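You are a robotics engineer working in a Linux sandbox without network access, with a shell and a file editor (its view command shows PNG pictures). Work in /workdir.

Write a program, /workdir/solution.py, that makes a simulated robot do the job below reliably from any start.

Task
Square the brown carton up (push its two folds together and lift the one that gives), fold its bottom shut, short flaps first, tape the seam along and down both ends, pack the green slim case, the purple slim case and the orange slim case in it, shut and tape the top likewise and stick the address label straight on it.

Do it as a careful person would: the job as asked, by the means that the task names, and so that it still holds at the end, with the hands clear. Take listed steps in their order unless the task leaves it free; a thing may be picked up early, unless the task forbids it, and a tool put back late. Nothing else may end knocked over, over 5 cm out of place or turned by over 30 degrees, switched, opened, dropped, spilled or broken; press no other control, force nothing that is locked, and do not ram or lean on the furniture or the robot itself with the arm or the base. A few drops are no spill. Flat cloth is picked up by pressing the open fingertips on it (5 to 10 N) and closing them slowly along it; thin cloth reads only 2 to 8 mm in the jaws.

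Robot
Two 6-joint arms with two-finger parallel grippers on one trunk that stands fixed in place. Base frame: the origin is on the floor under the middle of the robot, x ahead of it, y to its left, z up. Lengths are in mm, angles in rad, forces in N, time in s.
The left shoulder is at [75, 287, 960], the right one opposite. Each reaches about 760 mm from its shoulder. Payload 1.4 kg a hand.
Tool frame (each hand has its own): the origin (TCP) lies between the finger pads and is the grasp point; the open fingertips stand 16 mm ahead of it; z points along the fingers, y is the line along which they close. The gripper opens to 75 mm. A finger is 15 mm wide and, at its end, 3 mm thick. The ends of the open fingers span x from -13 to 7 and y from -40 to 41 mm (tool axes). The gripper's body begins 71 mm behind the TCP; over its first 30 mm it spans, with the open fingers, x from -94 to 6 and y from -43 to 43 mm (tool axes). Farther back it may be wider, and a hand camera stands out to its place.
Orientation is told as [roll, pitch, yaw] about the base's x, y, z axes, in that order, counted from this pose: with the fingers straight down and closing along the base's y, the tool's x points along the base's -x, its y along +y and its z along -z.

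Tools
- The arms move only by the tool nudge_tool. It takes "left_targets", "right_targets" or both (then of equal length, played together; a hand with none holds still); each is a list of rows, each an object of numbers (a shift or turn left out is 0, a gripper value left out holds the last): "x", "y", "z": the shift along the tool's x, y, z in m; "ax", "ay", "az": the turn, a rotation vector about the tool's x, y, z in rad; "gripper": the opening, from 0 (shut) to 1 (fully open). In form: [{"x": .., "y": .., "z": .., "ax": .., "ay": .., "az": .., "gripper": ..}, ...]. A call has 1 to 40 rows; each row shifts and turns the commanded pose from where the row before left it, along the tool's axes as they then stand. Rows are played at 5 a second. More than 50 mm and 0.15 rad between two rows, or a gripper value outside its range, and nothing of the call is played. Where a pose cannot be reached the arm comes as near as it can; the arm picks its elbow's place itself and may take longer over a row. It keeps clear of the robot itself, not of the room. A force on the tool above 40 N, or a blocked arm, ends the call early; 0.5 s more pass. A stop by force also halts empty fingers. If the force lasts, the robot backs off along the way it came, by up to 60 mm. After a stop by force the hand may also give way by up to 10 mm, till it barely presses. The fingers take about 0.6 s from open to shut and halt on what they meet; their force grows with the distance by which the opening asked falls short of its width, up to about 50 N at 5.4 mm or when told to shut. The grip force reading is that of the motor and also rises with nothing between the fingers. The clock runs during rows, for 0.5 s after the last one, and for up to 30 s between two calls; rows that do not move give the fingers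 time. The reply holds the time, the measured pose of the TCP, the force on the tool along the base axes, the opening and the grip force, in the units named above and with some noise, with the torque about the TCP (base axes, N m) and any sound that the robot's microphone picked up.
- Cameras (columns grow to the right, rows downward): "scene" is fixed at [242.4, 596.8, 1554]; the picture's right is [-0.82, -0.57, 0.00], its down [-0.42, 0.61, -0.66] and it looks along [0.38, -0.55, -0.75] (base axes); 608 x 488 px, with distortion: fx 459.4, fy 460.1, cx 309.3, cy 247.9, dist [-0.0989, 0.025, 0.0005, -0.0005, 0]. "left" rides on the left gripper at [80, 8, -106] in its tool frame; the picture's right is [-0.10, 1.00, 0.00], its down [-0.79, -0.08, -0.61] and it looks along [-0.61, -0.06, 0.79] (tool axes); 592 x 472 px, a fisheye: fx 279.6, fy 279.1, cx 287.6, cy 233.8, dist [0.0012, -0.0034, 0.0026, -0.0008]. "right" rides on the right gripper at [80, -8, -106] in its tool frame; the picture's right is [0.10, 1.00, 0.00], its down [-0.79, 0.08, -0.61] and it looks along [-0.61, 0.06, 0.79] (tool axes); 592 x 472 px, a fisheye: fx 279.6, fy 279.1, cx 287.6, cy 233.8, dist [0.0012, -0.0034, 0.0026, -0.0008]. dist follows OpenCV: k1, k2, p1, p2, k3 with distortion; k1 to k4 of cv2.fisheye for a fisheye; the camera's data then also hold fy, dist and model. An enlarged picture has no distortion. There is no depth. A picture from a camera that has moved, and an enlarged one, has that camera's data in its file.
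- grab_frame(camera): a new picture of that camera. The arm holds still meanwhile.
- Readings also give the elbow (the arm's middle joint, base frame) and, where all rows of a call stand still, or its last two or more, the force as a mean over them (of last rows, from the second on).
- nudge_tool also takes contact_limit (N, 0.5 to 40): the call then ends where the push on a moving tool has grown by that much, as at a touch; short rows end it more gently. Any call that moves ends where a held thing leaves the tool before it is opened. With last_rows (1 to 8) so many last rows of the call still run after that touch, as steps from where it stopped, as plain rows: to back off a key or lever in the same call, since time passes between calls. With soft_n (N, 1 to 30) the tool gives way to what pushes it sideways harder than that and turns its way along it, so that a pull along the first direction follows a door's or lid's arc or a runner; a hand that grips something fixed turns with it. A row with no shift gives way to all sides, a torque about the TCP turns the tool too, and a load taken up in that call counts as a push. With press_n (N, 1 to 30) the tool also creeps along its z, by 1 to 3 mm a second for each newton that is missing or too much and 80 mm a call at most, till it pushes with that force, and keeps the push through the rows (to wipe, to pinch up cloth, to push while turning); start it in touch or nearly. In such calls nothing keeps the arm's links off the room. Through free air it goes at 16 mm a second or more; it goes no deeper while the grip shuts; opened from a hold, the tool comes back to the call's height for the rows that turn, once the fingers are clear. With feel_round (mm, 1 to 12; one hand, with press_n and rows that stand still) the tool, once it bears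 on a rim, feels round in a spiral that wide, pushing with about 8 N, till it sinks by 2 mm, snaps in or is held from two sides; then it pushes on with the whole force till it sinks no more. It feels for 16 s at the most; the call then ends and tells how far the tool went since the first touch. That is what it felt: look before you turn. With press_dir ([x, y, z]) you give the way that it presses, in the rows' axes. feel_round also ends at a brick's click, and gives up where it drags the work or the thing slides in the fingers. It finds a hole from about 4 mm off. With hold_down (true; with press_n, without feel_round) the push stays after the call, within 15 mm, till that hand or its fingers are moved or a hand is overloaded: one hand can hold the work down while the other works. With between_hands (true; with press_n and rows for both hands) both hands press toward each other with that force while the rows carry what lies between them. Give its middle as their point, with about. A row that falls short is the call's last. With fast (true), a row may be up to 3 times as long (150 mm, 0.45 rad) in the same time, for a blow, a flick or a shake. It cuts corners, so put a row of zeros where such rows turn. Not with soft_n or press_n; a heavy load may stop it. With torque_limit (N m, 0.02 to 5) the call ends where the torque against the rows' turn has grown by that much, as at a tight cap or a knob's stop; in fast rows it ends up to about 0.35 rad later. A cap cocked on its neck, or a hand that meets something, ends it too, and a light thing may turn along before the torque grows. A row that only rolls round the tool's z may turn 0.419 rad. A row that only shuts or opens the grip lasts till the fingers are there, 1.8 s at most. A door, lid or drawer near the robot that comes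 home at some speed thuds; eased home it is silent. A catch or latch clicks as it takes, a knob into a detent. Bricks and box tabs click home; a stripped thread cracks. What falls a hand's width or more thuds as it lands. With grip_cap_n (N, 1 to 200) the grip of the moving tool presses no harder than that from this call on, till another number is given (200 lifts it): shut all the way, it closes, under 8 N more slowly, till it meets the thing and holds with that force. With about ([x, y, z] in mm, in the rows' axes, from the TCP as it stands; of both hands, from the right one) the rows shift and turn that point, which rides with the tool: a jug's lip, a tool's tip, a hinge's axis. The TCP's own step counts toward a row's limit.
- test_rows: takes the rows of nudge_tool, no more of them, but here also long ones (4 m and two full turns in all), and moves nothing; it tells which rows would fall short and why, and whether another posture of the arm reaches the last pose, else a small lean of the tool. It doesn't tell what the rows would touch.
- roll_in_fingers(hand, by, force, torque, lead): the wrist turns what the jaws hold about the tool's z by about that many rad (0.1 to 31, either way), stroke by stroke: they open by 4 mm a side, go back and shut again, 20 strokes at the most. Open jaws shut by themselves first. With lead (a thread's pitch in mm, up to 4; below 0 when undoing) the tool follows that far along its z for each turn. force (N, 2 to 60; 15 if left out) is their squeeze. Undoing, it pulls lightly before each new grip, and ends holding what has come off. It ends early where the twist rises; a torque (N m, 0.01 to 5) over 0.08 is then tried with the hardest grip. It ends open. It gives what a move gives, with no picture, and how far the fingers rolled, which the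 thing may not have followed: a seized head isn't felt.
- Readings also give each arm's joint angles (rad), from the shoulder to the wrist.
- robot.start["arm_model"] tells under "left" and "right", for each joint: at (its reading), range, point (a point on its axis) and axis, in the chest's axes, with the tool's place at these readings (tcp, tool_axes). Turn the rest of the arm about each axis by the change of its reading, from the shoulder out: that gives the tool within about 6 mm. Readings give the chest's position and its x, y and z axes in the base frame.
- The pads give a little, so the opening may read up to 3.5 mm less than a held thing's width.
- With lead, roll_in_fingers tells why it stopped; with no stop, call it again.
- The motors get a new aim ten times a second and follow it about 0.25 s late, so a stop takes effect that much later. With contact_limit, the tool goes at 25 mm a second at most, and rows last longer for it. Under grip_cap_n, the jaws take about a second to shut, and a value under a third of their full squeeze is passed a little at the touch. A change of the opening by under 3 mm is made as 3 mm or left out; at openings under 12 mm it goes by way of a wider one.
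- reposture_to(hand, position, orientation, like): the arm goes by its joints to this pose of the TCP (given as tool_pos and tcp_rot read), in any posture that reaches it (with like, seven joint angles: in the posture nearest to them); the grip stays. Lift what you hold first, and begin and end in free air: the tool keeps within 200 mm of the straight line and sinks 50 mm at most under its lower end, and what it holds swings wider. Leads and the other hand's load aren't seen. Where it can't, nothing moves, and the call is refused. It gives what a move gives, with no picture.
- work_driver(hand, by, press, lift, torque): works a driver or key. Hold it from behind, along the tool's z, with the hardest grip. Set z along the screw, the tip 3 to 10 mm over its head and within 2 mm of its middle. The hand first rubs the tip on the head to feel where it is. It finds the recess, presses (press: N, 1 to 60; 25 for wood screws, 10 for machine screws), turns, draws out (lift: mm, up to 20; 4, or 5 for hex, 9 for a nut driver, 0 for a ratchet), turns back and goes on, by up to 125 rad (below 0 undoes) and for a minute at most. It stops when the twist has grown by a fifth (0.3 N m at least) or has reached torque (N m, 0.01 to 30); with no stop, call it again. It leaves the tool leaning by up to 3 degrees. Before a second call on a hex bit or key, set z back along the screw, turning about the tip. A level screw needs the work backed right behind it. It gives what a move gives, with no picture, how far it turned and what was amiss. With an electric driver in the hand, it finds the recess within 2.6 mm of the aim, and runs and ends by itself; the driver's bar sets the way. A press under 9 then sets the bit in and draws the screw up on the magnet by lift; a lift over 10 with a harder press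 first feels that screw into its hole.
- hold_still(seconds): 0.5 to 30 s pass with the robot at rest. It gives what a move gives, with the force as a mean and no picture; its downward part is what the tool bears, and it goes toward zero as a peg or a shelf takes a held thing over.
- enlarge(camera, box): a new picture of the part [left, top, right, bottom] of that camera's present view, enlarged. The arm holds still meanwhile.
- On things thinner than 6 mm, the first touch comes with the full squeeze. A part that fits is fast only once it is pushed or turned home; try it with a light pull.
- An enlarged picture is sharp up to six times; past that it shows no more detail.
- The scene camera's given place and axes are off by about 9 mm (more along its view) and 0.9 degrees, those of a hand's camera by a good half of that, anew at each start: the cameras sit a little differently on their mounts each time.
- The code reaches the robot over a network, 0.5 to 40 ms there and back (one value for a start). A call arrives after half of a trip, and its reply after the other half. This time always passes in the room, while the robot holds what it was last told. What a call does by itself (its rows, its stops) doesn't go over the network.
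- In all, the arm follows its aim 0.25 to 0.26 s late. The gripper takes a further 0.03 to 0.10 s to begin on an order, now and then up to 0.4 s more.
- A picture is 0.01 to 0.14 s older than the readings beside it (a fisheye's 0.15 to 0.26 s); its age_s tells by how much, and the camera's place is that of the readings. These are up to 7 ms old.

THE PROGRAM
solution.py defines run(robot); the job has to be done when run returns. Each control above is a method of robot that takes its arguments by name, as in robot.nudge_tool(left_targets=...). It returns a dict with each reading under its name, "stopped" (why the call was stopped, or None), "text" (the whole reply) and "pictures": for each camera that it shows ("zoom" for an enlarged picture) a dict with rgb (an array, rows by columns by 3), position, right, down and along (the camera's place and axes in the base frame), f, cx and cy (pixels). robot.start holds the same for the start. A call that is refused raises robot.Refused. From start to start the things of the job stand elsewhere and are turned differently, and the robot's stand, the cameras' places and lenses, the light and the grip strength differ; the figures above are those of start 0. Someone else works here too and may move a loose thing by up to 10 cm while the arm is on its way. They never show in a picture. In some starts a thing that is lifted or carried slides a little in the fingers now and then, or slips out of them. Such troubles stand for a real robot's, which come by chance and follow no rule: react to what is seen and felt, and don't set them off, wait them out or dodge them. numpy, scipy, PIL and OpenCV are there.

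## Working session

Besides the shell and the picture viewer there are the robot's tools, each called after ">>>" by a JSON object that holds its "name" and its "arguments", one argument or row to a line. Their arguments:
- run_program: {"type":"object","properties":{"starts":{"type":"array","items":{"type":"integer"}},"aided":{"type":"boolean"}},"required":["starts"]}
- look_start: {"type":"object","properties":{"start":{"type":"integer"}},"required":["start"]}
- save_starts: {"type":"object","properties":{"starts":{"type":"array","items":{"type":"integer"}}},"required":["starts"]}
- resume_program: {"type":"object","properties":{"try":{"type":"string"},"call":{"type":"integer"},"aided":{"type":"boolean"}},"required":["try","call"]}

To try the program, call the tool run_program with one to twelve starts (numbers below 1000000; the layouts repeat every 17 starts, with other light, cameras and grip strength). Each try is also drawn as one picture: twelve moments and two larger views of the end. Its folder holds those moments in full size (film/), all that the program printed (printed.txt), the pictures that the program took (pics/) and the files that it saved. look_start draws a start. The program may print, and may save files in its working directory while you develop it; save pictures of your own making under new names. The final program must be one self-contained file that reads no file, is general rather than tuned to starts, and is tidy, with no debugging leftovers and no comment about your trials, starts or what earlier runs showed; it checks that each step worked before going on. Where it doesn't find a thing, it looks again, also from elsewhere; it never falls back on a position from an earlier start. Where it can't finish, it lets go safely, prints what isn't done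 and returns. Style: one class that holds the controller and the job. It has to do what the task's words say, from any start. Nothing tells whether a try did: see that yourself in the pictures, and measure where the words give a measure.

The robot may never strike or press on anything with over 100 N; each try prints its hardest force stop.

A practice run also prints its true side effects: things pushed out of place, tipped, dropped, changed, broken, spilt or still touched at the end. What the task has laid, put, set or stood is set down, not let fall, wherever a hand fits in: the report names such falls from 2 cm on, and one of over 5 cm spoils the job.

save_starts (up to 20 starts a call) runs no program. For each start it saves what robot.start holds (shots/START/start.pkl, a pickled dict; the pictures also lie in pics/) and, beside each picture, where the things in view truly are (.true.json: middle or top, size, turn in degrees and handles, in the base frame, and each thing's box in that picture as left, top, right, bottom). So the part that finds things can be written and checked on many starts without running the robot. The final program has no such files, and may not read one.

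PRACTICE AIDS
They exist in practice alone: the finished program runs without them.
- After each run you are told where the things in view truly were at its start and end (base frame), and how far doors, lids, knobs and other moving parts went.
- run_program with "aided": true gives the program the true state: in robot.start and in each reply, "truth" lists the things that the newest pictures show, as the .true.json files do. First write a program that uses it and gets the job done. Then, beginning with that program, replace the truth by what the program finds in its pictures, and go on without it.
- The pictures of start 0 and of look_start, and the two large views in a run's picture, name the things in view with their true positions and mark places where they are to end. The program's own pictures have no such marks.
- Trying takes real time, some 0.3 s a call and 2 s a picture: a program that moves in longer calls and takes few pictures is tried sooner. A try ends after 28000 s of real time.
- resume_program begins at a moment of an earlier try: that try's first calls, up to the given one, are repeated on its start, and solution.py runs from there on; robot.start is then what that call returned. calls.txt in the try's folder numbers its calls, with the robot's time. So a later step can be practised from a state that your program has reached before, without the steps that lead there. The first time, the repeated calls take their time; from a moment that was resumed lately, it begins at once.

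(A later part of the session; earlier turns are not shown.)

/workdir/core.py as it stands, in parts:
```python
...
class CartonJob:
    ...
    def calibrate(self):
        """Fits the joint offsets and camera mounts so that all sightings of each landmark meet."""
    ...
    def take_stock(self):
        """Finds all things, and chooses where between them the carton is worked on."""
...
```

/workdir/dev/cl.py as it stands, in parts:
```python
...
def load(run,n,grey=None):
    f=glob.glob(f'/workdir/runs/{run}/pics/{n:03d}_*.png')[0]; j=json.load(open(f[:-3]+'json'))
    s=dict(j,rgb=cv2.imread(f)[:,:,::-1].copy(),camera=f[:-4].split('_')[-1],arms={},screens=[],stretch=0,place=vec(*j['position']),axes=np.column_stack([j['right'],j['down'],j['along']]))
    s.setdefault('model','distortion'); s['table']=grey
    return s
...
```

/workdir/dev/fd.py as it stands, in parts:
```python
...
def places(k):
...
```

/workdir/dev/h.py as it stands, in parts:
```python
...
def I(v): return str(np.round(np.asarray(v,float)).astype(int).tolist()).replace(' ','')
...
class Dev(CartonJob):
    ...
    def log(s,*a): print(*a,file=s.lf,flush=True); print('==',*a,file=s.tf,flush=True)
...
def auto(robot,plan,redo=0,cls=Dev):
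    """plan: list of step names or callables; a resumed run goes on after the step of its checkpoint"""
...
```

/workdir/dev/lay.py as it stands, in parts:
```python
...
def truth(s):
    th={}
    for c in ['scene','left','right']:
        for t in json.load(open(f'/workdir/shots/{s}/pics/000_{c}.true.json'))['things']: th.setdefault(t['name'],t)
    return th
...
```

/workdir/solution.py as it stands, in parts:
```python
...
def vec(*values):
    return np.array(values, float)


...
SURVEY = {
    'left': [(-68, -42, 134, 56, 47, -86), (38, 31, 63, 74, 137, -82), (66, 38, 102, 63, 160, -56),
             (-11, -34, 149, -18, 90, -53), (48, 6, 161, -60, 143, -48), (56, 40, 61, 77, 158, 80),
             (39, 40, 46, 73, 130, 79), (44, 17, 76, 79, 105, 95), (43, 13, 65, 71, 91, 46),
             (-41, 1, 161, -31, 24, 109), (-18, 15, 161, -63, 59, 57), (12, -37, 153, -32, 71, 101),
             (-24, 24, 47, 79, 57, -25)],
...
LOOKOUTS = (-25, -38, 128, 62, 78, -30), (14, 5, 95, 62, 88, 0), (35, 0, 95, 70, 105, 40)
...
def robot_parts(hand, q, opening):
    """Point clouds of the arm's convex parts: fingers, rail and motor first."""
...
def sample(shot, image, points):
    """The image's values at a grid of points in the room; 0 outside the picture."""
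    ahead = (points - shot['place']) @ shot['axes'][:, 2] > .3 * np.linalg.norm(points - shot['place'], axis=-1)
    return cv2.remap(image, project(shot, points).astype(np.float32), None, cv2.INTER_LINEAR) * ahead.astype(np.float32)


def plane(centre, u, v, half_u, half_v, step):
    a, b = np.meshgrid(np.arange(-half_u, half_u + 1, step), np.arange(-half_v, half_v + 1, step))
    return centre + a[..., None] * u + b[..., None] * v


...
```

View /workdir/dev/a.png

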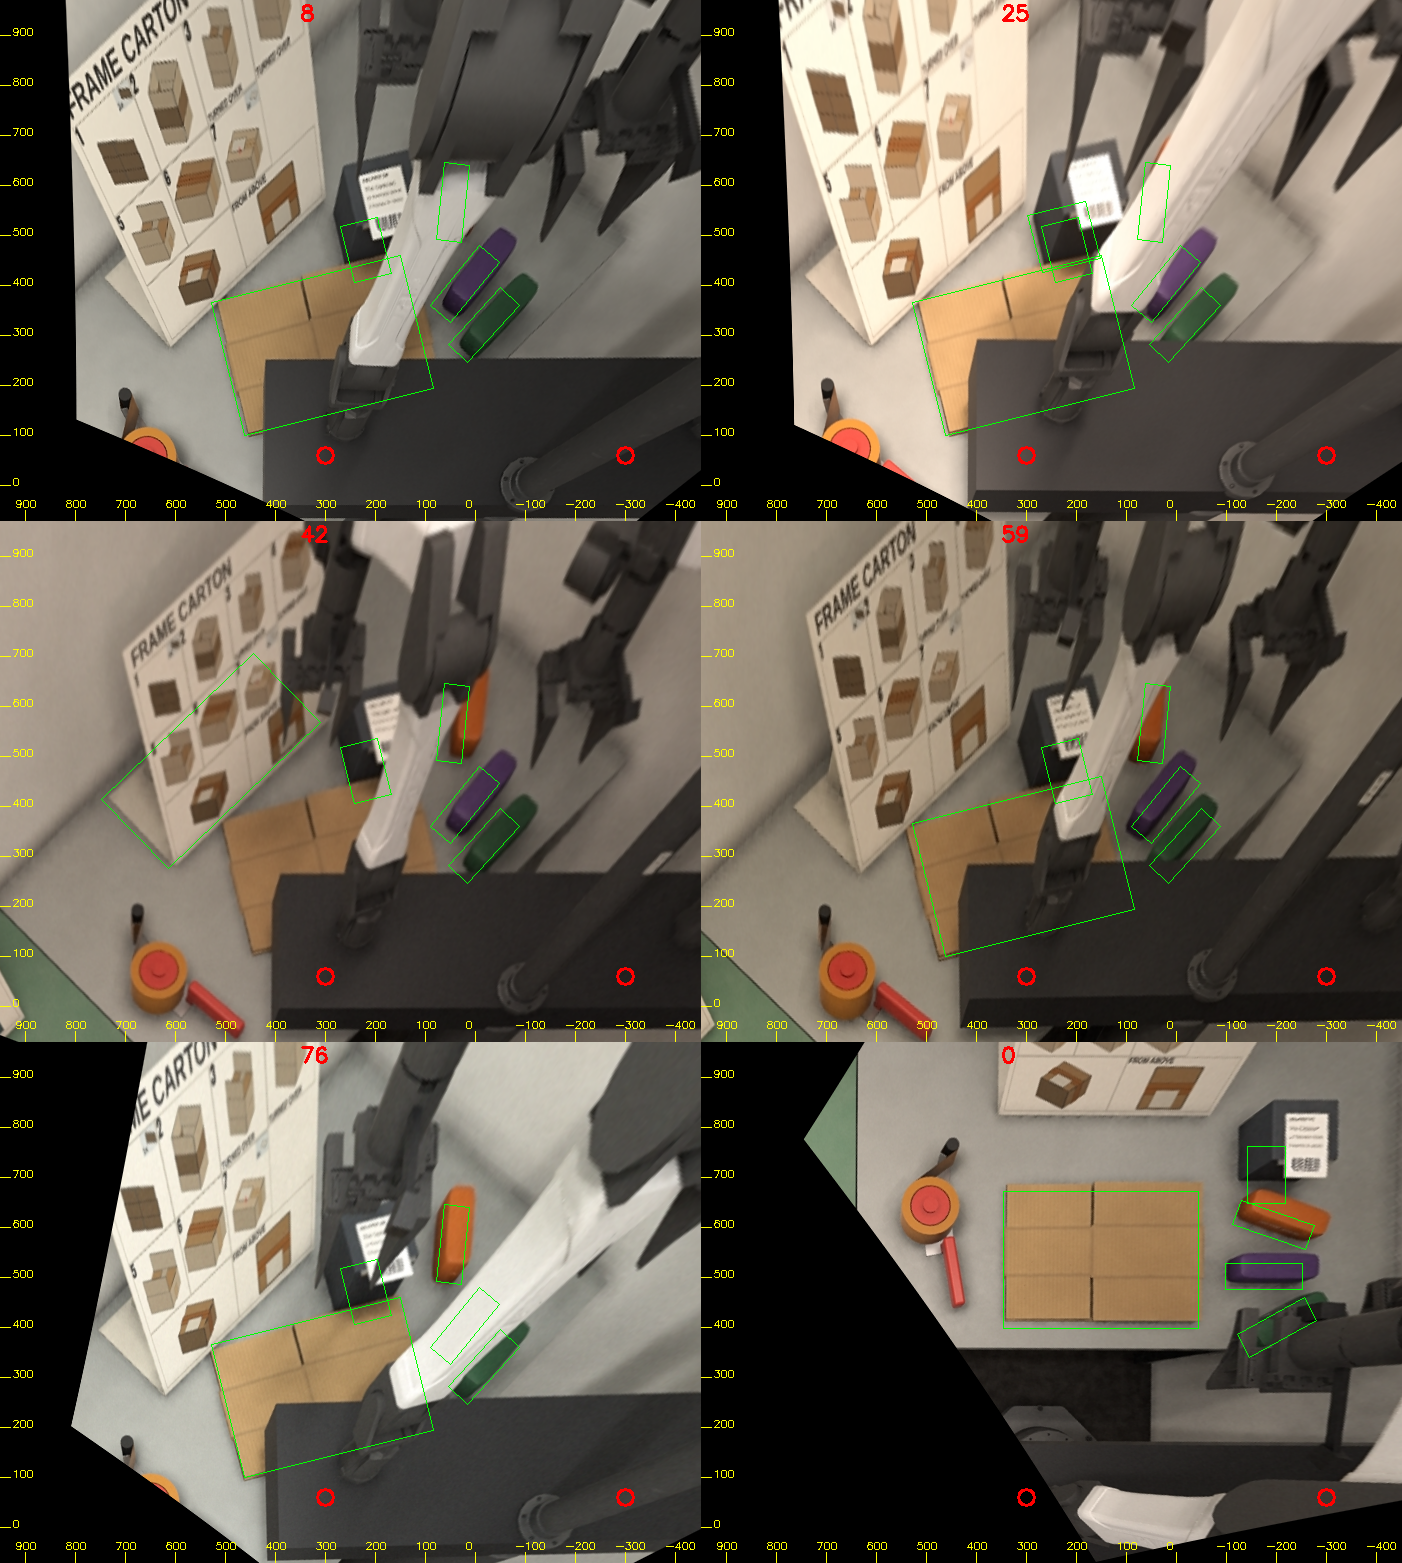

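```bash
cd /workdir; ls runs/118_start25 runs/118_start25/pics | head -100 | tr '\n' ' '; cat runs/118_start25/log.txt | head -30; cat runs/118_start25/printed.txt | head; grep -rl "feeder" runs/*/*.txt 2>/dev/null | head; cat dev/mont.py; cat dev/cl.py; cat dev/dry.py | head -80; cat dev/fake.py | head -80
```

```text
runs/118_start25: calls.txt film film.png pics printed.txt solution.py  runs/118_start25/pics: 000_left.json 000_left.png 000_right.json 000_right.png 000_scene.json 000_scene.png 005_scene.json 005_scene.png 007_left.json 007_left.png 010_left.json 010_left.png 013_left.json 013_left.png 015_left.json 015_left.png 018_left.json 018_left.png 020_left.json 020_left.png 022_left.json 022_left.png 025_left.json 025_left.png 027_left.json 027_left.png 030_left.json 030_left.png 032_left.json 032_left.png 035_left.json 035_left.png 040_right.json 040_right.png 042_right.json 042_right.png 045_right.json 045_right.png 047_right.json 047_right.png 050_right.json 050_right.png 052_right.json 052_right.png 054_right.json 054_right.png 057_right.json 057_right.png 073_scene.json 073_scene.png 075_left.json 075_left.png 078_left.json 078_left.png 081_left.json 081_left.png 083_left.json 083_left.png 086_left.json 086_left.png 088_left.json 088_left.png 090_left.json 090_left.png 093_left.json 093_left.png 095_left.json 095_left.png 098_left.json 098_left.png 100_left.json 100_left.png 103_left.json 103_left.png 108_right.json 108_right.png 110_right.json 110_right.png 112_right.json 112_right.png 114_right.json 114_right.png 117_right.json 117_right.png 119_right.json 119_right.png 121_right.json 121_right.png 124_right.json 124_right.png 142_scene.json Trouble: the arms were stopped: stopped in row 16 (right hand): the arm was blocked; the commanded pose is now the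 measured one.
Trouble: the arms were stopped: stopped in row 16 (right hand): the arm was blocked; the commanded pose is now the measured one.
Trouble in letting go: the arms were stopped: stopped in row 3 (right hand): the arm was blocked; the commanded pose is now the measured one.
Trouble: the arms were stopped: stopped in row 17 (right hand): the arm was blocked (forearm on something outside); the commanded pose is now the measured one.
Trouble: the arms were stopped: stopped in row 17 (right hand): the arm was blocked; the commanded pose is now the measured one.
Not done: calibrating the cameras, finding the things, squaring the carton up, shutting and taping the bottom, turning the carton over, packing the cases, shutting and taping the top, sticking the label on.
runs/058_start4/log.txt
import sys,cv2,numpy as np
out=sys.argv[1]; cols=int(sys.argv[2]); w=int(sys.argv[3]); fs=sys.argv[4:]
ims=[]
h=int(w*0.8)
for f in fs:
    im=cv2.imread(f); s=min(w/im.shape[1],h/im.shape[0]); im=cv2.resize(im,None,fx=s,fy=s,interpolation=cv2.INTER_AREA if s<1 else cv2.INTER_CUBIC)
    c=np.zeros((h,w,3),np.uint8); c[:im.shape[0],:im.shape[1]]=im[:h,:w]
    cv2.putText(c,f.split('/')[-1][:-4],(5,16),0,0.5,(0,255,255),1); ims.append(c)
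while len(ims)%cols: ims.append(ims[0]*0)
cv2.imwrite(out,np.vstack([np.hstack(ims[i:i+cols]) for i in range(0,len(ims),cols)]))
"""load pictures of a clean run (no calibration): shots in the reading's frame"""
import sys,json,glob; sys.path.insert(0,'/workdir')
from core import *
def load(run,n,grey=None):
    f=glob.glob(f'/workdir/runs/{run}/pics/{n:03d}_*.png')[0]; j=json.load(open(f[:-3]+'json'))
    s=dict(j,rgb=cv2.imread(f)[:,:,::-1].copy(),camera=f[:-4].split('_')[-1],arms={},screens=[],stretch=0,place=vec(*j['position']),axes=np.column_stack([j['right'],j['down'],j['along']]))
    s.setdefault('model','distortion'); s['table']=grey
    return s
def tool(s):
    """tool pose from the nominal mount"""
    sg=1 if s['camera']=='left' else -1
    M=Rotation.from_matrix(np.column_stack([(-.1*sg,1,0),(-.79,-.08*sg,-.61),(-.61,-.06*sg,.79)])).as_matrix()
    R=s['axes']@M.T; return s['place']-R@vec(80,8*sg,-106),R
import sys,os,runpy
from fake import *
G=runpy.run_path('/workdir/solution.py'); G['run'](Fake(int(sys.argv[1]))); print(open('log.txt').read()[-1500:])
"""ideal robot for dry runs: follows its command exactly"""
import sys,os,pickle; os.makedirs('/tmp/dry',exist_ok=True); os.chdir('/tmp/dry'); sys.path.insert(0,'/workdir/dev')
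from h import *
class Fake:
    Refused=Exception
    def __init__(s,n):
        s.start=pickle.load(open(f'/workdir/shots/{n}/start.pkl','rb')); s.r=dict(s.start)
        s.P={h:forward(h,np.delete(s.r[h+'_joint angles'],2)) for h in HANDS}
    def nudge_tool(s,**k):
        for h in HANDS:
            p,R=s.P[h]
            for w in k.get(h+'_targets',[]):
                p=p+R@vec(*[w.get(a,0) for a in'xyz'])*1000; R=R@matrix([w.get(a,0) for a in('ax','ay','az')])
                if 'gripper' in w: s.r[h+'_grip_width']=w['gripper']*75
            s.P[h]=p,R; s.r[h+'_joint angles']=np.insert(inverse(h,p,R),2,0); s.r[h+'_tool_pos']=p; s.r[h+'_tcp_rot']=Rotation.from_matrix(R@FINGERS_DOWN).as_euler('xyz')
        return dict(s.r,stopped=None,text='')
    def grab_frame(s,camera): return dict(s.r,stopped=None,text='')
    def hold_still(s,seconds): return dict(s.r,stopped=None,text='')
    def reposture_to(s,**k): return dict(s.r,stopped=None,text="")
if __name__=='__main__':
    s=Dev(Fake(4)); s.nopics=1; t=time.time(); S=s.survey(); print(time.time()-t); print(open('trace.txt').read()[-500:])
    s=Dev(Fake(4)); im=[]
    for c in CAMERAS:
        x=s.look(c); m=hidden(x,5); a=x['rgb'].copy(); a[m,0]=160; im.append(cv2.resize(a,(500,400)))
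    cv2.imwrite('/workdir/dev/a.png',np.hstack(im)[:,:,::-1])cat: runs/118_start25/log.txt: No such file or directory
```

```bash
cd /workdir; R=runs/118_start25; sed -n 36,66p $R/calls.txt | cut -c1-200; python3 dev/mont.py dev/m0.png 4 450 $R/pics/005_scene.png $R/pics/0{07,10,13,15,18,20,22,25,27,30,32,35}_left.png $R/pics/0{40,42,45,47,50,52,54}_right.png; ls runs/111_start25 | head -20; cat runs/111_start25/log.txt | head -20
```

```text
36 59.8 s grab_frame
37 61.7 s nudge_tool
38 61.7 s grab_frame
39 66.1 s nudge_tool
40 66.1 s grab_frame
41 68.0 s nudge_tool
42 68.0 s grab_frame
43 71.0 s nudge_tool
44 71.0 s grab_frame
45 74.9 s nudge_tool
46 74.9 s grab_frame
47 78.6 s nudge_tool
48 80.1 s hold_still
49 81.6 s nudge_tool
50 82.5 s nudge_tool
51 83.6 s nudge_tool
52 84.8 s nudge_tool
53 85.5 s reposture_to
54 89.4 s nudge_tool
55 90.1 s reposture_to
56 91.0 s nudge_tool
57 91.8 s reposture_to
58 92.5 s reposture_to
59 92.5 s grab_frame
60 96.8 s nudge_tool
61 96.8 s grab_frame
62 99.0 s nudge_tool
63 99.0 s grab_frame
64 104.5 s nudge_tool
65 104.5 s grab_frame
66 107.1 s nudge_tool
picscat: runs/111_start25/log.txt: No such file or directory
```

View /workdir/dev/m0.png

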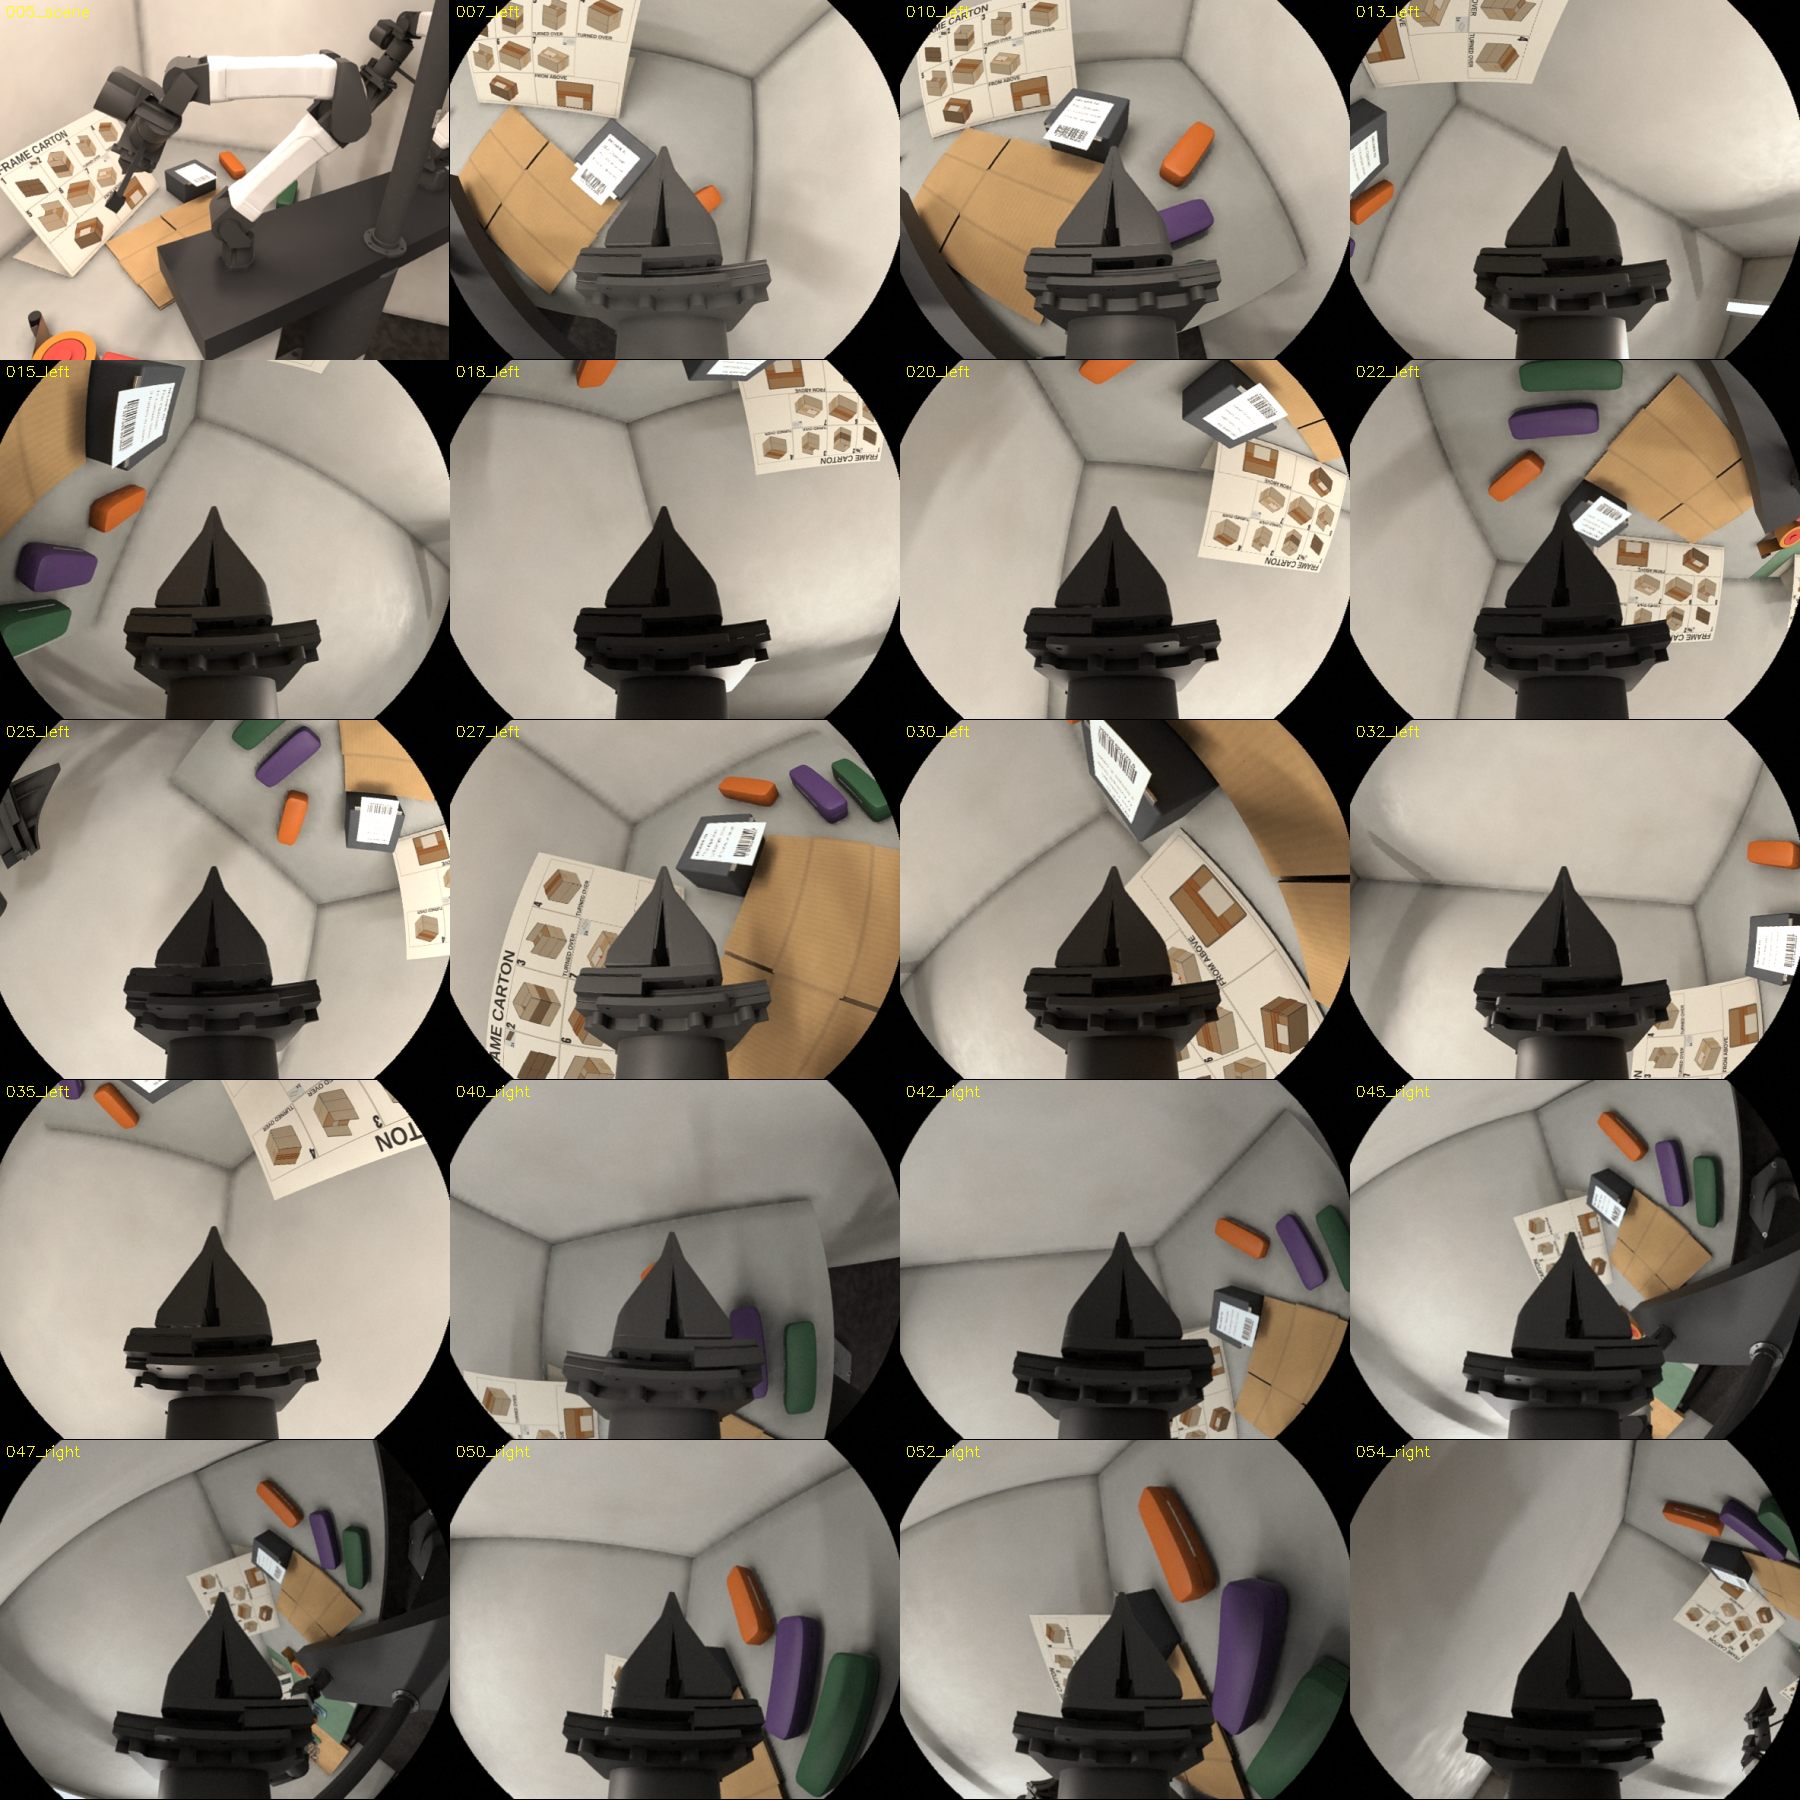

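View /workdir/runs/118_start25/film.png

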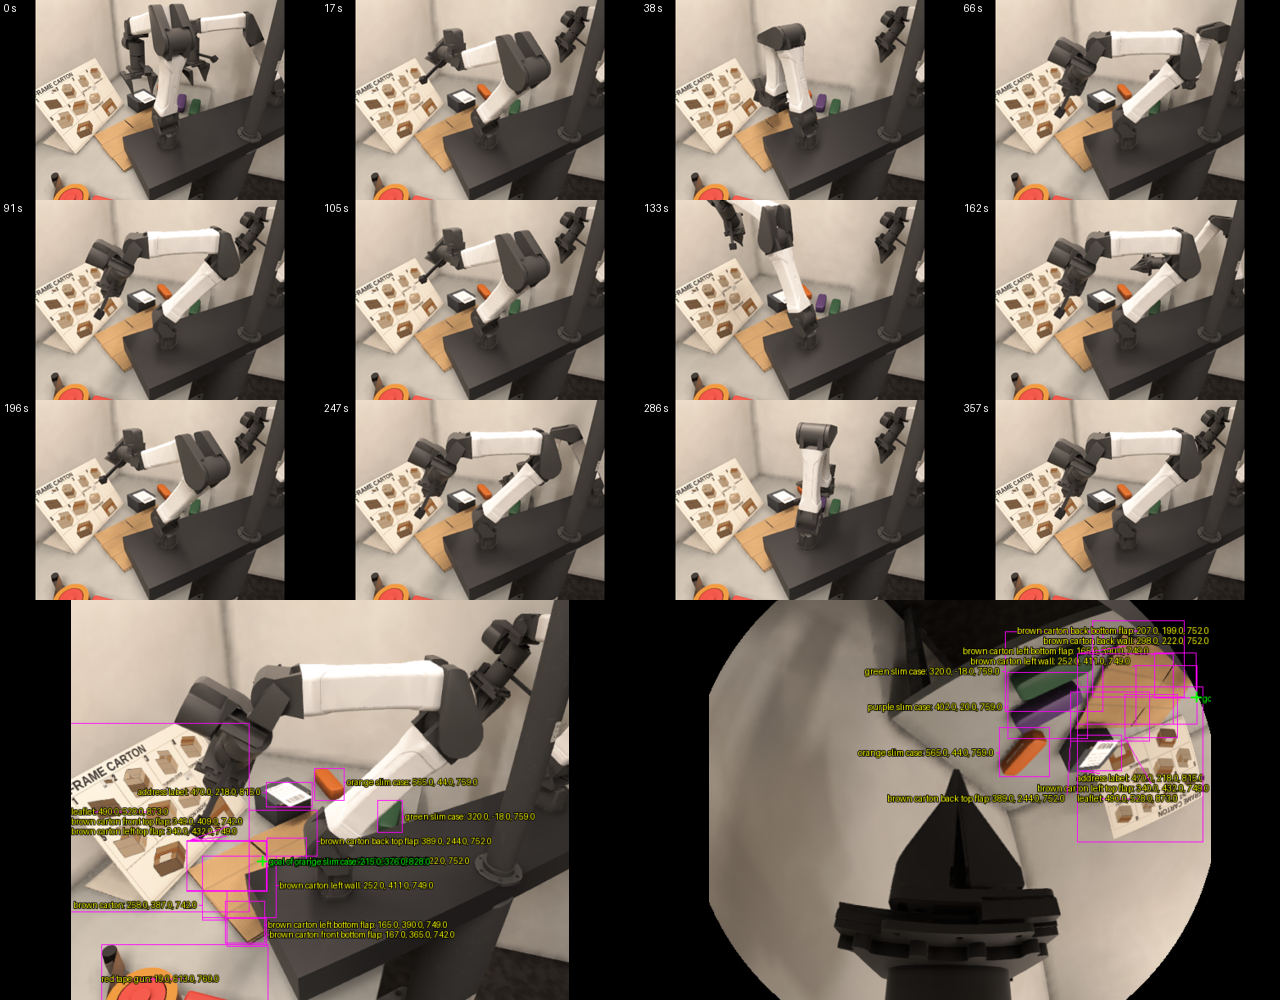

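```bash
cd /workdir; grep -n -A12 "^SURVEY" runs/118_start25/solution.py; grep -l "no free room" runs/*/printed.txt runs/*/log.txt 2>/dev/null; cat > /tmp/wall.py <<'E'
import sys; sys.path.insert(0,'/workdir'); sys.path.insert(0,'/workdir/dev')
from cl import *
import importlib.util
def ld(p):
    sp=importlib.util.spec_from_file_location('m',p); m=importlib.util.module_from_spec(sp); sp.loader.exec_module(m); return m
for nm,S in (('old',ld('/workdir/runs/118_start25/solution.py').SURVEY),('now',SURVEY)):
    qs=[np.radians(d) for d in S['right']]; qs.append(qs[0])
    o=[]
    for a,b in zip(qs,qs[1:]):
        o.append(int(max((lambda P:(P[:,0]-P[:,1]).max())(np.vstack(robot_parts('right',a+t*(b-a),0))) for t in np.linspace(0,1,15))))
    print(nm,'max x-y per leg',o)
print('lookouts',[int((lambda P:(P[:,0]-P[:,1]).max())(np.vstack(robot_parts('right',np.radians(d),0)))) for d in LOOKOUTS])
tiles=[]
for n in (10,22,25,40):
    s=load('118_start25',n); S=.6
    g=plane(vec(500,100,741),-Y,-X,600,500,1/S); im=np.dstack([sample(s,s['rgb'][:,:,c].astype(np.float32),g) for c in(2,1,0)]).astype(np.uint8).copy()
    P=lambda p:(int((700-p[1])*S),int((1000-p[0])*S))
    for v in range(0,1001,100):
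        for w in range(-500,701,100): cv2.circle(im,P((v,w)),1,(0,0,255),-1)
        cv2.putText(im,str(v),P((v,695)),0,.35,(0,255,255))
    for v in range(-400,700,100): cv2.putText(im,str(v),P((15,v+20)),0,.35,(0,255,255))
    tiles.append(im)
cv2.imwrite('/workdir/dev/a.png',np.vstack([np.hstack(tiles[:2]),np.hstack(tiles[2:])]))
E
python3 /tmp/wall.py
```

```text
144:SURVEY = {
145-    'left': [(-68, -42, 134, 56, 47, -86), (38, 31, 63, 74, 137, -82), (66, 38, 102, 63, 160, -56),
146-             (-11, -34, 149, -18, 90, -53), (48, 6, 161, -60, 143, -48), (56, 40, 61, 77, 158, 80),
147-             (39, 40, 46, 73, 130, 79), (44, 17, 76, 79, 105, 95), (43, 13, 65, 71, 91, 46),
148-             (-41, 1, 161, -31, 24, 109), (-18, 15, 161, -63, 59, 57), (12, -37, 153, -32, 71, 101),
149-             (-24, 24, 47, 79, 57, -25)],
150-    'right': [(0, -25, 116, 66, 75, 0), (52, 46, 61, 57, 149, -70), (66, 32, 49, 78, 160, -20),
151-              (43, -26, 107, 42, 94, -68), (3, -26, 104, 50, 55, -87), (59, 27, 145, -78, 142, -88),
152-              (46, 34, 137, -66, 103, -76), (-10, -37, 149, -3, 61, -32), (48, 16, 135, -63, 77, 82),
153-              (-12, -1, 115, 70, 17, 72), (40, 30, 54, 73, 75, 92), (60, 14, 85, 60, 112, 107),
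154-              (55, 57, 43, 59, 148, 44)]}
155-# Further postures from which either hand looks for what did not show.
156-LOOKOUTS = (-25, -38, 128, 62, 78, -30), (5, 5, 95, 62, 85, 0), (35, 0, 95, 70, 105, 40)
old max x-y per leg [682, 531, 584, 746, 771, 575, 741, 697, 815, 815, 485, 434, 690]
now max x-y per leg [682, 531, 584, 708, 727, 575, 741, 697, 679, 679, 485, 434, 690]
lookouts [691, 708, 565]
```

View /workdir/dev/a.png

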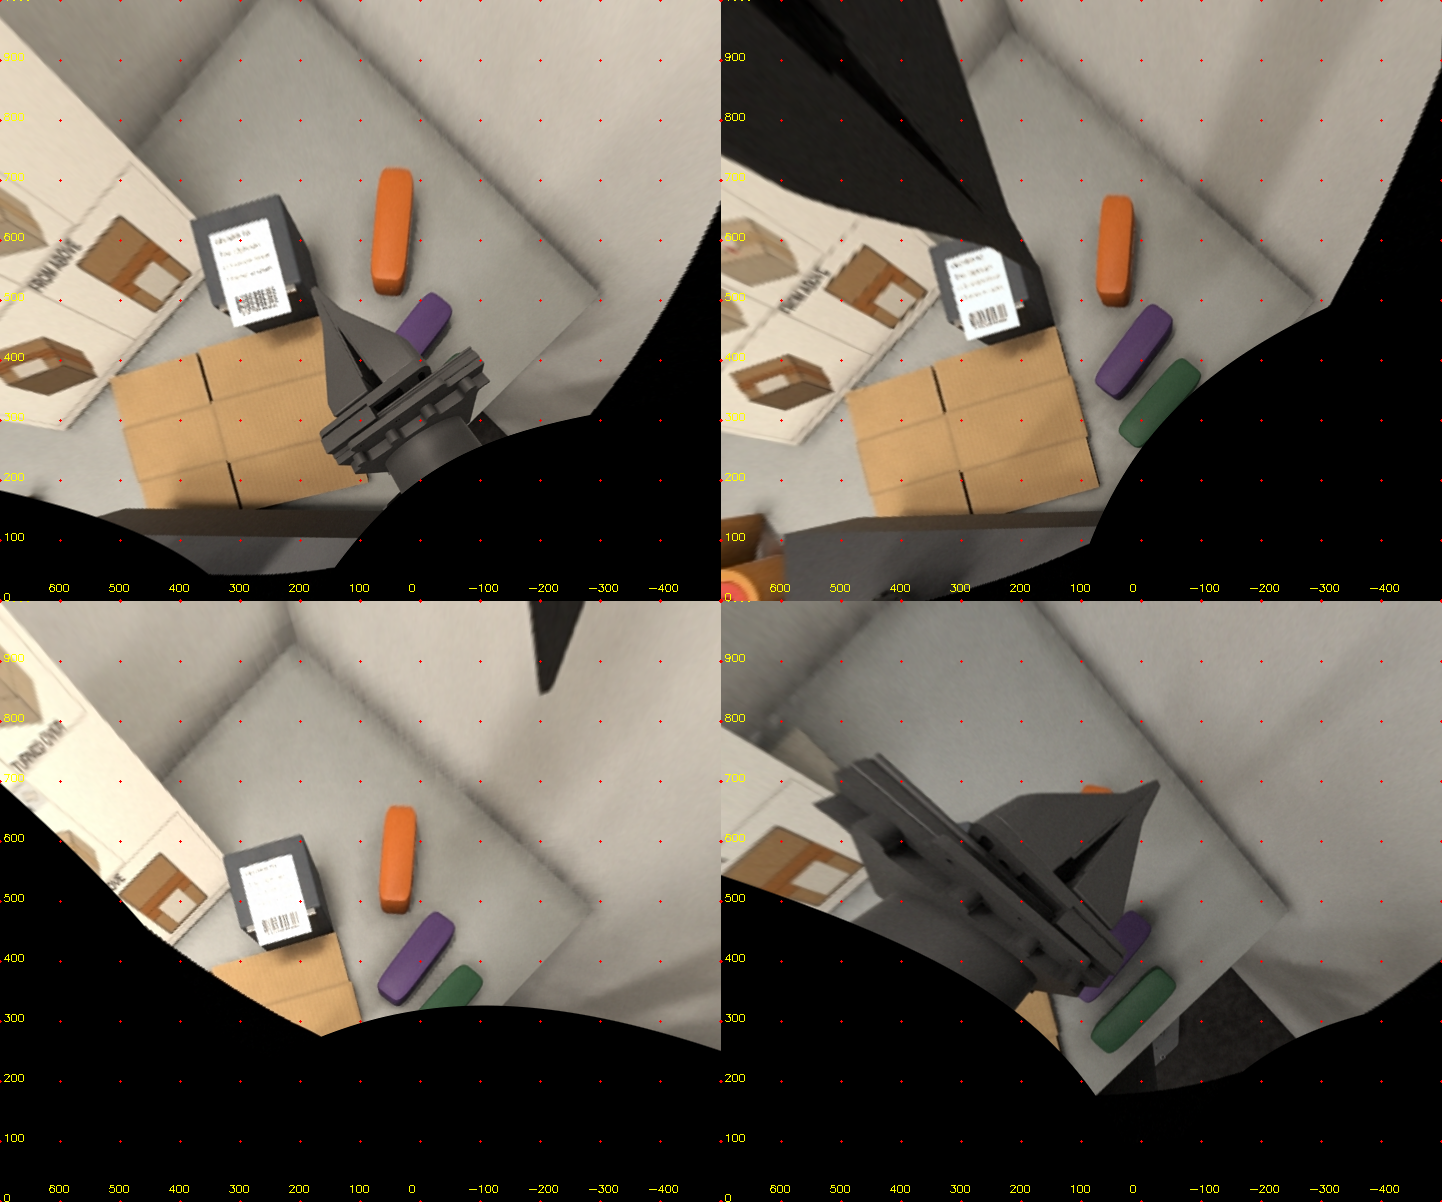

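```bash
cd /workdir; cat > solution.py <<'E'
import sys; sys.path.insert(0,'/workdir/dev')
from h import *
def run(robot):
    def rep(s):
        s.calibrate()
    def stock(s):
        try: s.take_stock()
        except RuntimeError as e: s.log('stock:',e)
        for n,p in s.places.items(): s.log(n,I(p))
        for n,t in s.truth.items():
            if 'carton ' not in n: s.log('T',n,{k:v for k,v in t.items() if k not in('name','box')})
    auto(robot,[rep,stock])
E
```

```text
(no output)
```

>>> {"name": "run_program", "arguments": {
  "starts": [8,25,42],
  "aided": true
}}

```text
start 8: the program ran to its end; ended at 145 s after 77 calls; force stops 0; side effects: none; picture: runs/131_start8/film.png
truly, at the start (base frame, mm): brown carton middle [258.0, 387.0, 742.0], turned -76.0 degrees; green slim case middle [320.0, -18.0, 759.0], turned -43.0 degrees; brown carton inside top [215.0, 376.0, 828.0], turned -76.0 degrees; purple slim case middle [402.0, 20.0, 759.0], turned -39.0 degrees; orange slim case middle [565.0, 44.0, 759.0], turned 174.0 degrees; address label middle [470.0, 218.0, 815.0], turned -76.0 degrees; brown carton right bottom flap middle [217.0, 176.0, 745.0], turned to -0.0 degrees (shut 90.0, open 0.0); brown carton back wall middle [298.0, 222.0, 752.0], turned to 178.0 degrees (shut 90.0, open 0.0); brown carton right wall middle [304.0, 197.0, 745.0], turned to 2.0 degrees (shut 90.0, open 0.0); brown carton back bottom flap middle [207.0, 199.0, 752.0], turned to 0.0 degrees (shut 90.0, open 0.0); brown carton back top flap middle [389.0, 244.0, 752.0], turned to 0.0 degrees (shut 90.0, open 0.0); brown carton left wall middle [252.0, 411.0, 749.0], turned to 2.0 degrees (shut 90.0, open 0.0); brown carton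 front bottom flap middle [167.0, 365.0, 742.0], turned to 0.0 degrees (shut 90.0, open 0.0); brown carton left bottom flap middle [165.0, 390.0, 749.0], turned to 0.0 degrees (shut 90.0, open 0.0); brown carton front top flap middle [349.0, 409.0, 742.0], turned to 0.0 degrees (shut 90.0, open 0.0); brown carton left top flap middle [340.0, 432.0, 749.0], turned to 0.0 degrees (shut 90.0, open 0.0)
truly, at the end (base frame, mm): brown carton middle [258.0, 387.0, 742.0], turned -76.0 degrees; green slim case middle [320.0, -18.0, 759.0], turned -43.0 degrees; brown carton inside top [215.0, 376.0, 828.0], turned -76.0 degrees; purple slim case middle [402.0, 20.0, 759.0], turned -39.0 degrees; orange slim case middle [565.0, 44.0, 759.0], turned 174.0 degrees; address label middle [470.0, 218.0, 815.0], turned -76.0 degrees; brown carton left wall middle [252.0, 411.0, 749.0], turned to 2.0 degrees (shut 90.0, open 0.0); brown carton left bottom flap middle [165.0, 390.0, 749.0], turned to 0.0 degrees (shut 90.0, open 0.0); brown carton front bottom flap middle [167.0, 365.0, 742.0], turned to 0.0 degrees (shut 90.0, open 0.0); brown carton left top flap middle [340.0, 432.0, 749.0], turned to 0.0 degrees (shut 90.0, open 0.0); brown carton front top flap middle [349.0, 409.0, 742.0], turned to 0.0 degrees (shut 90.0, open 0.0); leaflet middle [490.0, 528.0, 873.0], turned -46.0 degrees; red tape gun middle [19.0, 613.0, 769.0], turned 50.0 degrees; brown carton back wall middle [298.0, 222.0, 752.0], turned to 178.0 degrees (shut 90.0, open 0.0); brown carton back bottom flap middle [207.0, 199.0, 752.0], turned to 0.0 degrees (shut 90.0, open 0.0); brown carton back top flap middle [389.0, 244.0, 752.0], turned to 0.0 degrees (shut 90.0, open 0.0)
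truly, parts that move: brown carton right bottom flap turns from 90 (shut) to 0 (open) degrees: -0 at the start, -0 to -0 on the way, -0 at the end; brown carton back wall turns from 90 (shut) to 0 (open) degrees: 178 at the start, 178 to 178 on the way, 178 at the end; brown carton right wall turns from 90 (shut) to 0 (open) degrees: 2 at the start, 2 to 2 on the way, 2 at the end; brown carton back bottom flap turns from 90 (shut) to 0 (open) degrees: 0 at the start, 0 to 0 on the way, 0 at the end; brown carton back top flap turns from 90 (shut) to 0 (open) degrees: 0 at the start, 0 to 0 on the way, 0 at the end; brown carton left wall turns from 90 (shut) to 0 (open) degrees: 2 at the start, 2 to 2 on the way, 2 at the end; brown carton front bottom flap turns from 90 (shut) to 0 (open) degrees: 0 at the start, 0 to 0 on the way, 0 at the end; brown carton left bottom flap turns from 90 (shut) to 0 (open) degrees: 0 at the start, 0 to 0 on the way, 0 at the end

start 25: the program ran to its end; ended at 108 s after 62 calls; force stops 0; side effects: none; picture: runs/131_start25/film.png
truly, at the start (base frame, mm): brown carton middle [258.0, 387.0, 742.0], turned -76.0 degrees; green slim case middle [320.0, -18.0, 759.0], turned -43.0 degrees; brown carton inside top [215.0, 376.0, 828.0], turned -76.0 degrees; purple slim case middle [402.0, 20.0, 759.0], turned -39.0 degrees; orange slim case middle [565.0, 44.0, 759.0], turned 174.0 degrees; address label middle [470.0, 218.0, 815.0], turned -76.0 degrees; brown carton back wall middle [298.0, 222.0, 752.0], turned to 178.0 degrees (shut 90.0, open 0.0); brown carton left wall middle [252.0, 411.0, 749.0], turned to 2.0 degrees (shut 90.0, open 0.0); brown carton back bottom flap middle [207.0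, 199.0, 752.0], turned to 0.0 degrees (shut 90.0, open 0.0); brown carton front bottom flap middle [167.0, 365.0, 742.0], turned to 0.0 degrees (shut 90.0, open 0.0); brown carton left bottom flap middle [165.0, 390.0, 749.0], turned to 0.0 degrees (shut 90.0, open 0.0); brown carton right bottom flap middle [217.0, 176.0, 745.0], turned to -0.0 degrees (shut 90.0, open 0.0); brown carton back top flap middle [389.0, 244.0, 752.0], turned to 0.0 degrees (shut 90.0, open 0.0); brown carton front top flap middle [349.0, 409.0, 742.0], turned to 0.0 degrees (shut 90.0, open 0.0); brown carton left top flap middle [340.0, 432.0, 749.0], turned to 0.0 degrees (shut 90.0, open 0.0); label feeder middle [496.0, 224.0, 777.0], turned -76.0 degrees
truly, at the end (base frame, mm): brown carton middle [258.0, 387.0, 742.0], turned -76.0 degrees; green slim case middle [320.0, -18.0, 759.0], turned -43.0 degrees; brown carton inside top [215.0, 376.0, 828.0], turned -76.0 degrees; purple slim case middle [402.0, 20.0, 759.0], turned -39.0 degrees; orange slim case middle [565.0, 44.0, 759.0], turned 174.0 degrees; address label middle [470.0, 218.0, 815.0], turned -76.0 degrees; brown carton left wall middle [252.0, 411.0, 749.0], turned to 2.0 degrees (shut 90.0, open 0.0); brown carton left bottom flap middle [165.0, 390.0, 749.0], turned to 0.0 degrees (shut 90.0, open 0.0); brown carton front bottom flap middle [167.0, 365.0, 742.0], turned to 0.0 degrees (shut 90.0, open 0.0); brown carton left top flap middle [340.0, 432.0, 749.0], turned to 0.0 degrees (shut 90.0, open 0.0); brown carton front top flap middle [349.0, 409.0, 742.0], turned to 0.0 degrees (shut 90.0, open 0.0); leaflet middle [490.0, 528.0, 873.0], turned -46.0 degrees; red tape gun middle [19.0, 613.0, 769.0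], turned 50.0 degrees; brown carton back wall middle [298.0, 222.0, 752.0], turned to 178.0 degrees (shut 90.0, open 0.0); brown carton back bottom flap middle [207.0, 199.0, 752.0], turned to 0.0 degrees (shut 90.0, open 0.0); brown carton back top flap middle [389.0, 244.0, 752.0], turned to 0.0 degrees (shut 90.0, open 0.0)
truly, parts that move: brown carton back wall turns from 90 (shut) to 0 (open) degrees: 178 at the start, 178 to 178 on the way, 178 at the end; brown carton left wall turns from 90 (shut) to 0 (open) degrees: 2 at the start, 2 to 2 on the way, 2 at the end; brown carton back bottom flap turns from 90 (shut) to 0 (open) degrees: 0 at the start, 0 to 0 on the way, 0 at the end; brown carton front bottom flap turns from 90 (shut) to 0 (open) degrees: 0 at the start, 0 to 0 on the way, 0 at the end; brown carton left bottom flap turns from 90 (shut) to 0 (open) degrees: 0 at the start, 0 to 0 on the way, 0 at the end; brown carton right bottom flap turns from 90 (shut) to 0 (open) degrees: -0 at the start, -0 to -0 on the way, -0 at the end; brown carton back top flap turns from 90 (shut) to 0 (open) degrees: 0 at the start, 0 to 0 on the way, 0 at the end; brown carton front top flap turns from 90 (shut) to 0 (open) degrees: 0 at the start, 0 to 0 on the way, 0 at the end

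start 42: the program ran to its end; ended at 147 s after 77 calls; force stops 0; side effects: none; picture: runs/131_start42/film.png
truly, at the start (base frame, mm): green slim case middle [320.0, -18.0, 759.0], turned -43.0 degrees; brown carton inside top [215.0, 376.0, 828.0], turned -76.0 degrees; purple slim case middle [402.0, 20.0, 759.0], turned -39.0 degrees; orange slim case middle [565.0, 44.0, 759.0], turned 174.0 degrees; address label middle [470.0, 218.0, 815.0], turned -76.0 degrees; brown carton left top flap middle [340.0, 432.0, 749.0], turned to 0.0 degrees (shut 90.0, open 0.0); brown carton left wall middle [252.0, 411.0, 749.0], turned to 2.0 degrees (shut 90.0, open 0.0); brown carton front top flap middle [349.0, 409.0, 742.0], turned to 0.0 degrees (shut 90.0, open 0.0); leaflet middle [490.0, 528.0, 873.0], turned -46.0 degrees; brown carton left bottom flap middle [165.0, 390.0, 749.0], turned to 0.0 degrees (shut 90.0, open 0.0); brown carton front bottom flap middle [167.0, 365.0, 742.0], turned to 0.0 degrees (shut 90.0, open 0.0); brown carton back top flap middle [389.0, 244.0, 752.0], turned to 0.0 degrees (shut 90.0, open 0.0); brown carton back wall middle [298.0, 222.0, 752.0], turned to 178.0 degrees (shut 90.0, open 0.0); brown carton right bottom flap middle [217.0, 176.0, 745.0], turned to -0.0 degrees (shut 90.0, open 0.0); brown carton right wall middle [304.0, 197.0, 745.0], turned to 2.0 degrees (shut 90.0, open 0.0); brown carton back bottom flap middle [207.0, 199.0, 752.0], turned to 0.0 degrees (shut 90.0, open 0.0)
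truly, at the end (base frame, mm): green slim case middle [320.0, -18.0, 759.0], turned -43.0 degrees; brown carton inside top [215.0, 376.0, 828.0], turned -76.0 degrees; purple slim case middle [402.0, 20.0, 759.0], turned -39.0 degrees; orange slim case middle [565.0, 44.0, 759.0], turned 174.0 degrees; address label middle [470.0, 218.0, 815.0], turned -76.0 degrees; brown carton left wall middle [252.0, 411.0, 749.0], turned to 2.0 degrees (shut 90.0, open 0.0); brown carton left bottom flap middle [165.0, 390.0, 749.0], turned to 0.0 degrees (shut 90.0, open 0.0); brown carton front bottom flap middle [167.0, 365.0, 742.0], turned to 0.0 degrees (shut 90.0, open 0.0); brown carton left top flap middle [340.0, 432.0, 749.0], turned to 0.0 degrees (shut 90.0, open 0.0); brown carton front top flap middle [349.0, 409.0, 742.0], turned to 0.0 degrees (shut 90.0, open 0.0); leaflet middle [490.0, 528.0, 873.0], turned -46.0 degrees; red tape gun middle [19.0, 613.0, 769.0], turned 50.0 degrees; brown carton back wall middle [298.0, 222.0, 752.0], turned to 178.0 degrees (shut 90.0, open 0.0); brown carton back bottom flap middle [207.0, 199.0, 752.0], turned to 0.0 degrees (shut 90.0, open 0.0); brown carton back top flap middle [389.0, 244.0, 752.0], turned to 0.0 degrees (shut 90.0, open 0.0); brown carton right wall middle [304.0, 197.0, 745.0], turned to 2.0 degrees (shut 90.0, open 0.0)
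truly, parts that move: brown carton left top flap turns from 90 (shut) to 0 (open) degrees: 0 at the start, 0 to 0 on the way, 0 at the end; brown carton left wall turns from 90 (shut) to 0 (open) degrees: 2 at the start, 2 to 2 on the way, 2 at the end; brown carton front top flap turns from 90 (shut) to 0 (open) degrees: 0 at the start, 0 to 0 on the way, 0 at the end; brown carton left bottom flap turns from 90 (shut) to 0 (open) degrees: 0 at the start, 0 to 0 on the way, 0 at the end; brown carton front bottom flap turns from 90 (shut) to 0 (open) degrees: 0 at the start, 0 to 0 on the way, 0 at the end; brown carton back top flap turns from 90 (shut) to 0 (open) degrees: 0 at the start, 0 to 0 on the way, 0 at the end; brown carton back wall turns from 90 (shut) to 0 (open) degrees: 178 at the start, 178 to 178 on the way, 178 at the end; brown carton right bottom flap turns from 90 (shut) to 0 (open) degrees: -0 at the start, -0 to -0 on the way, -0 at the end
```

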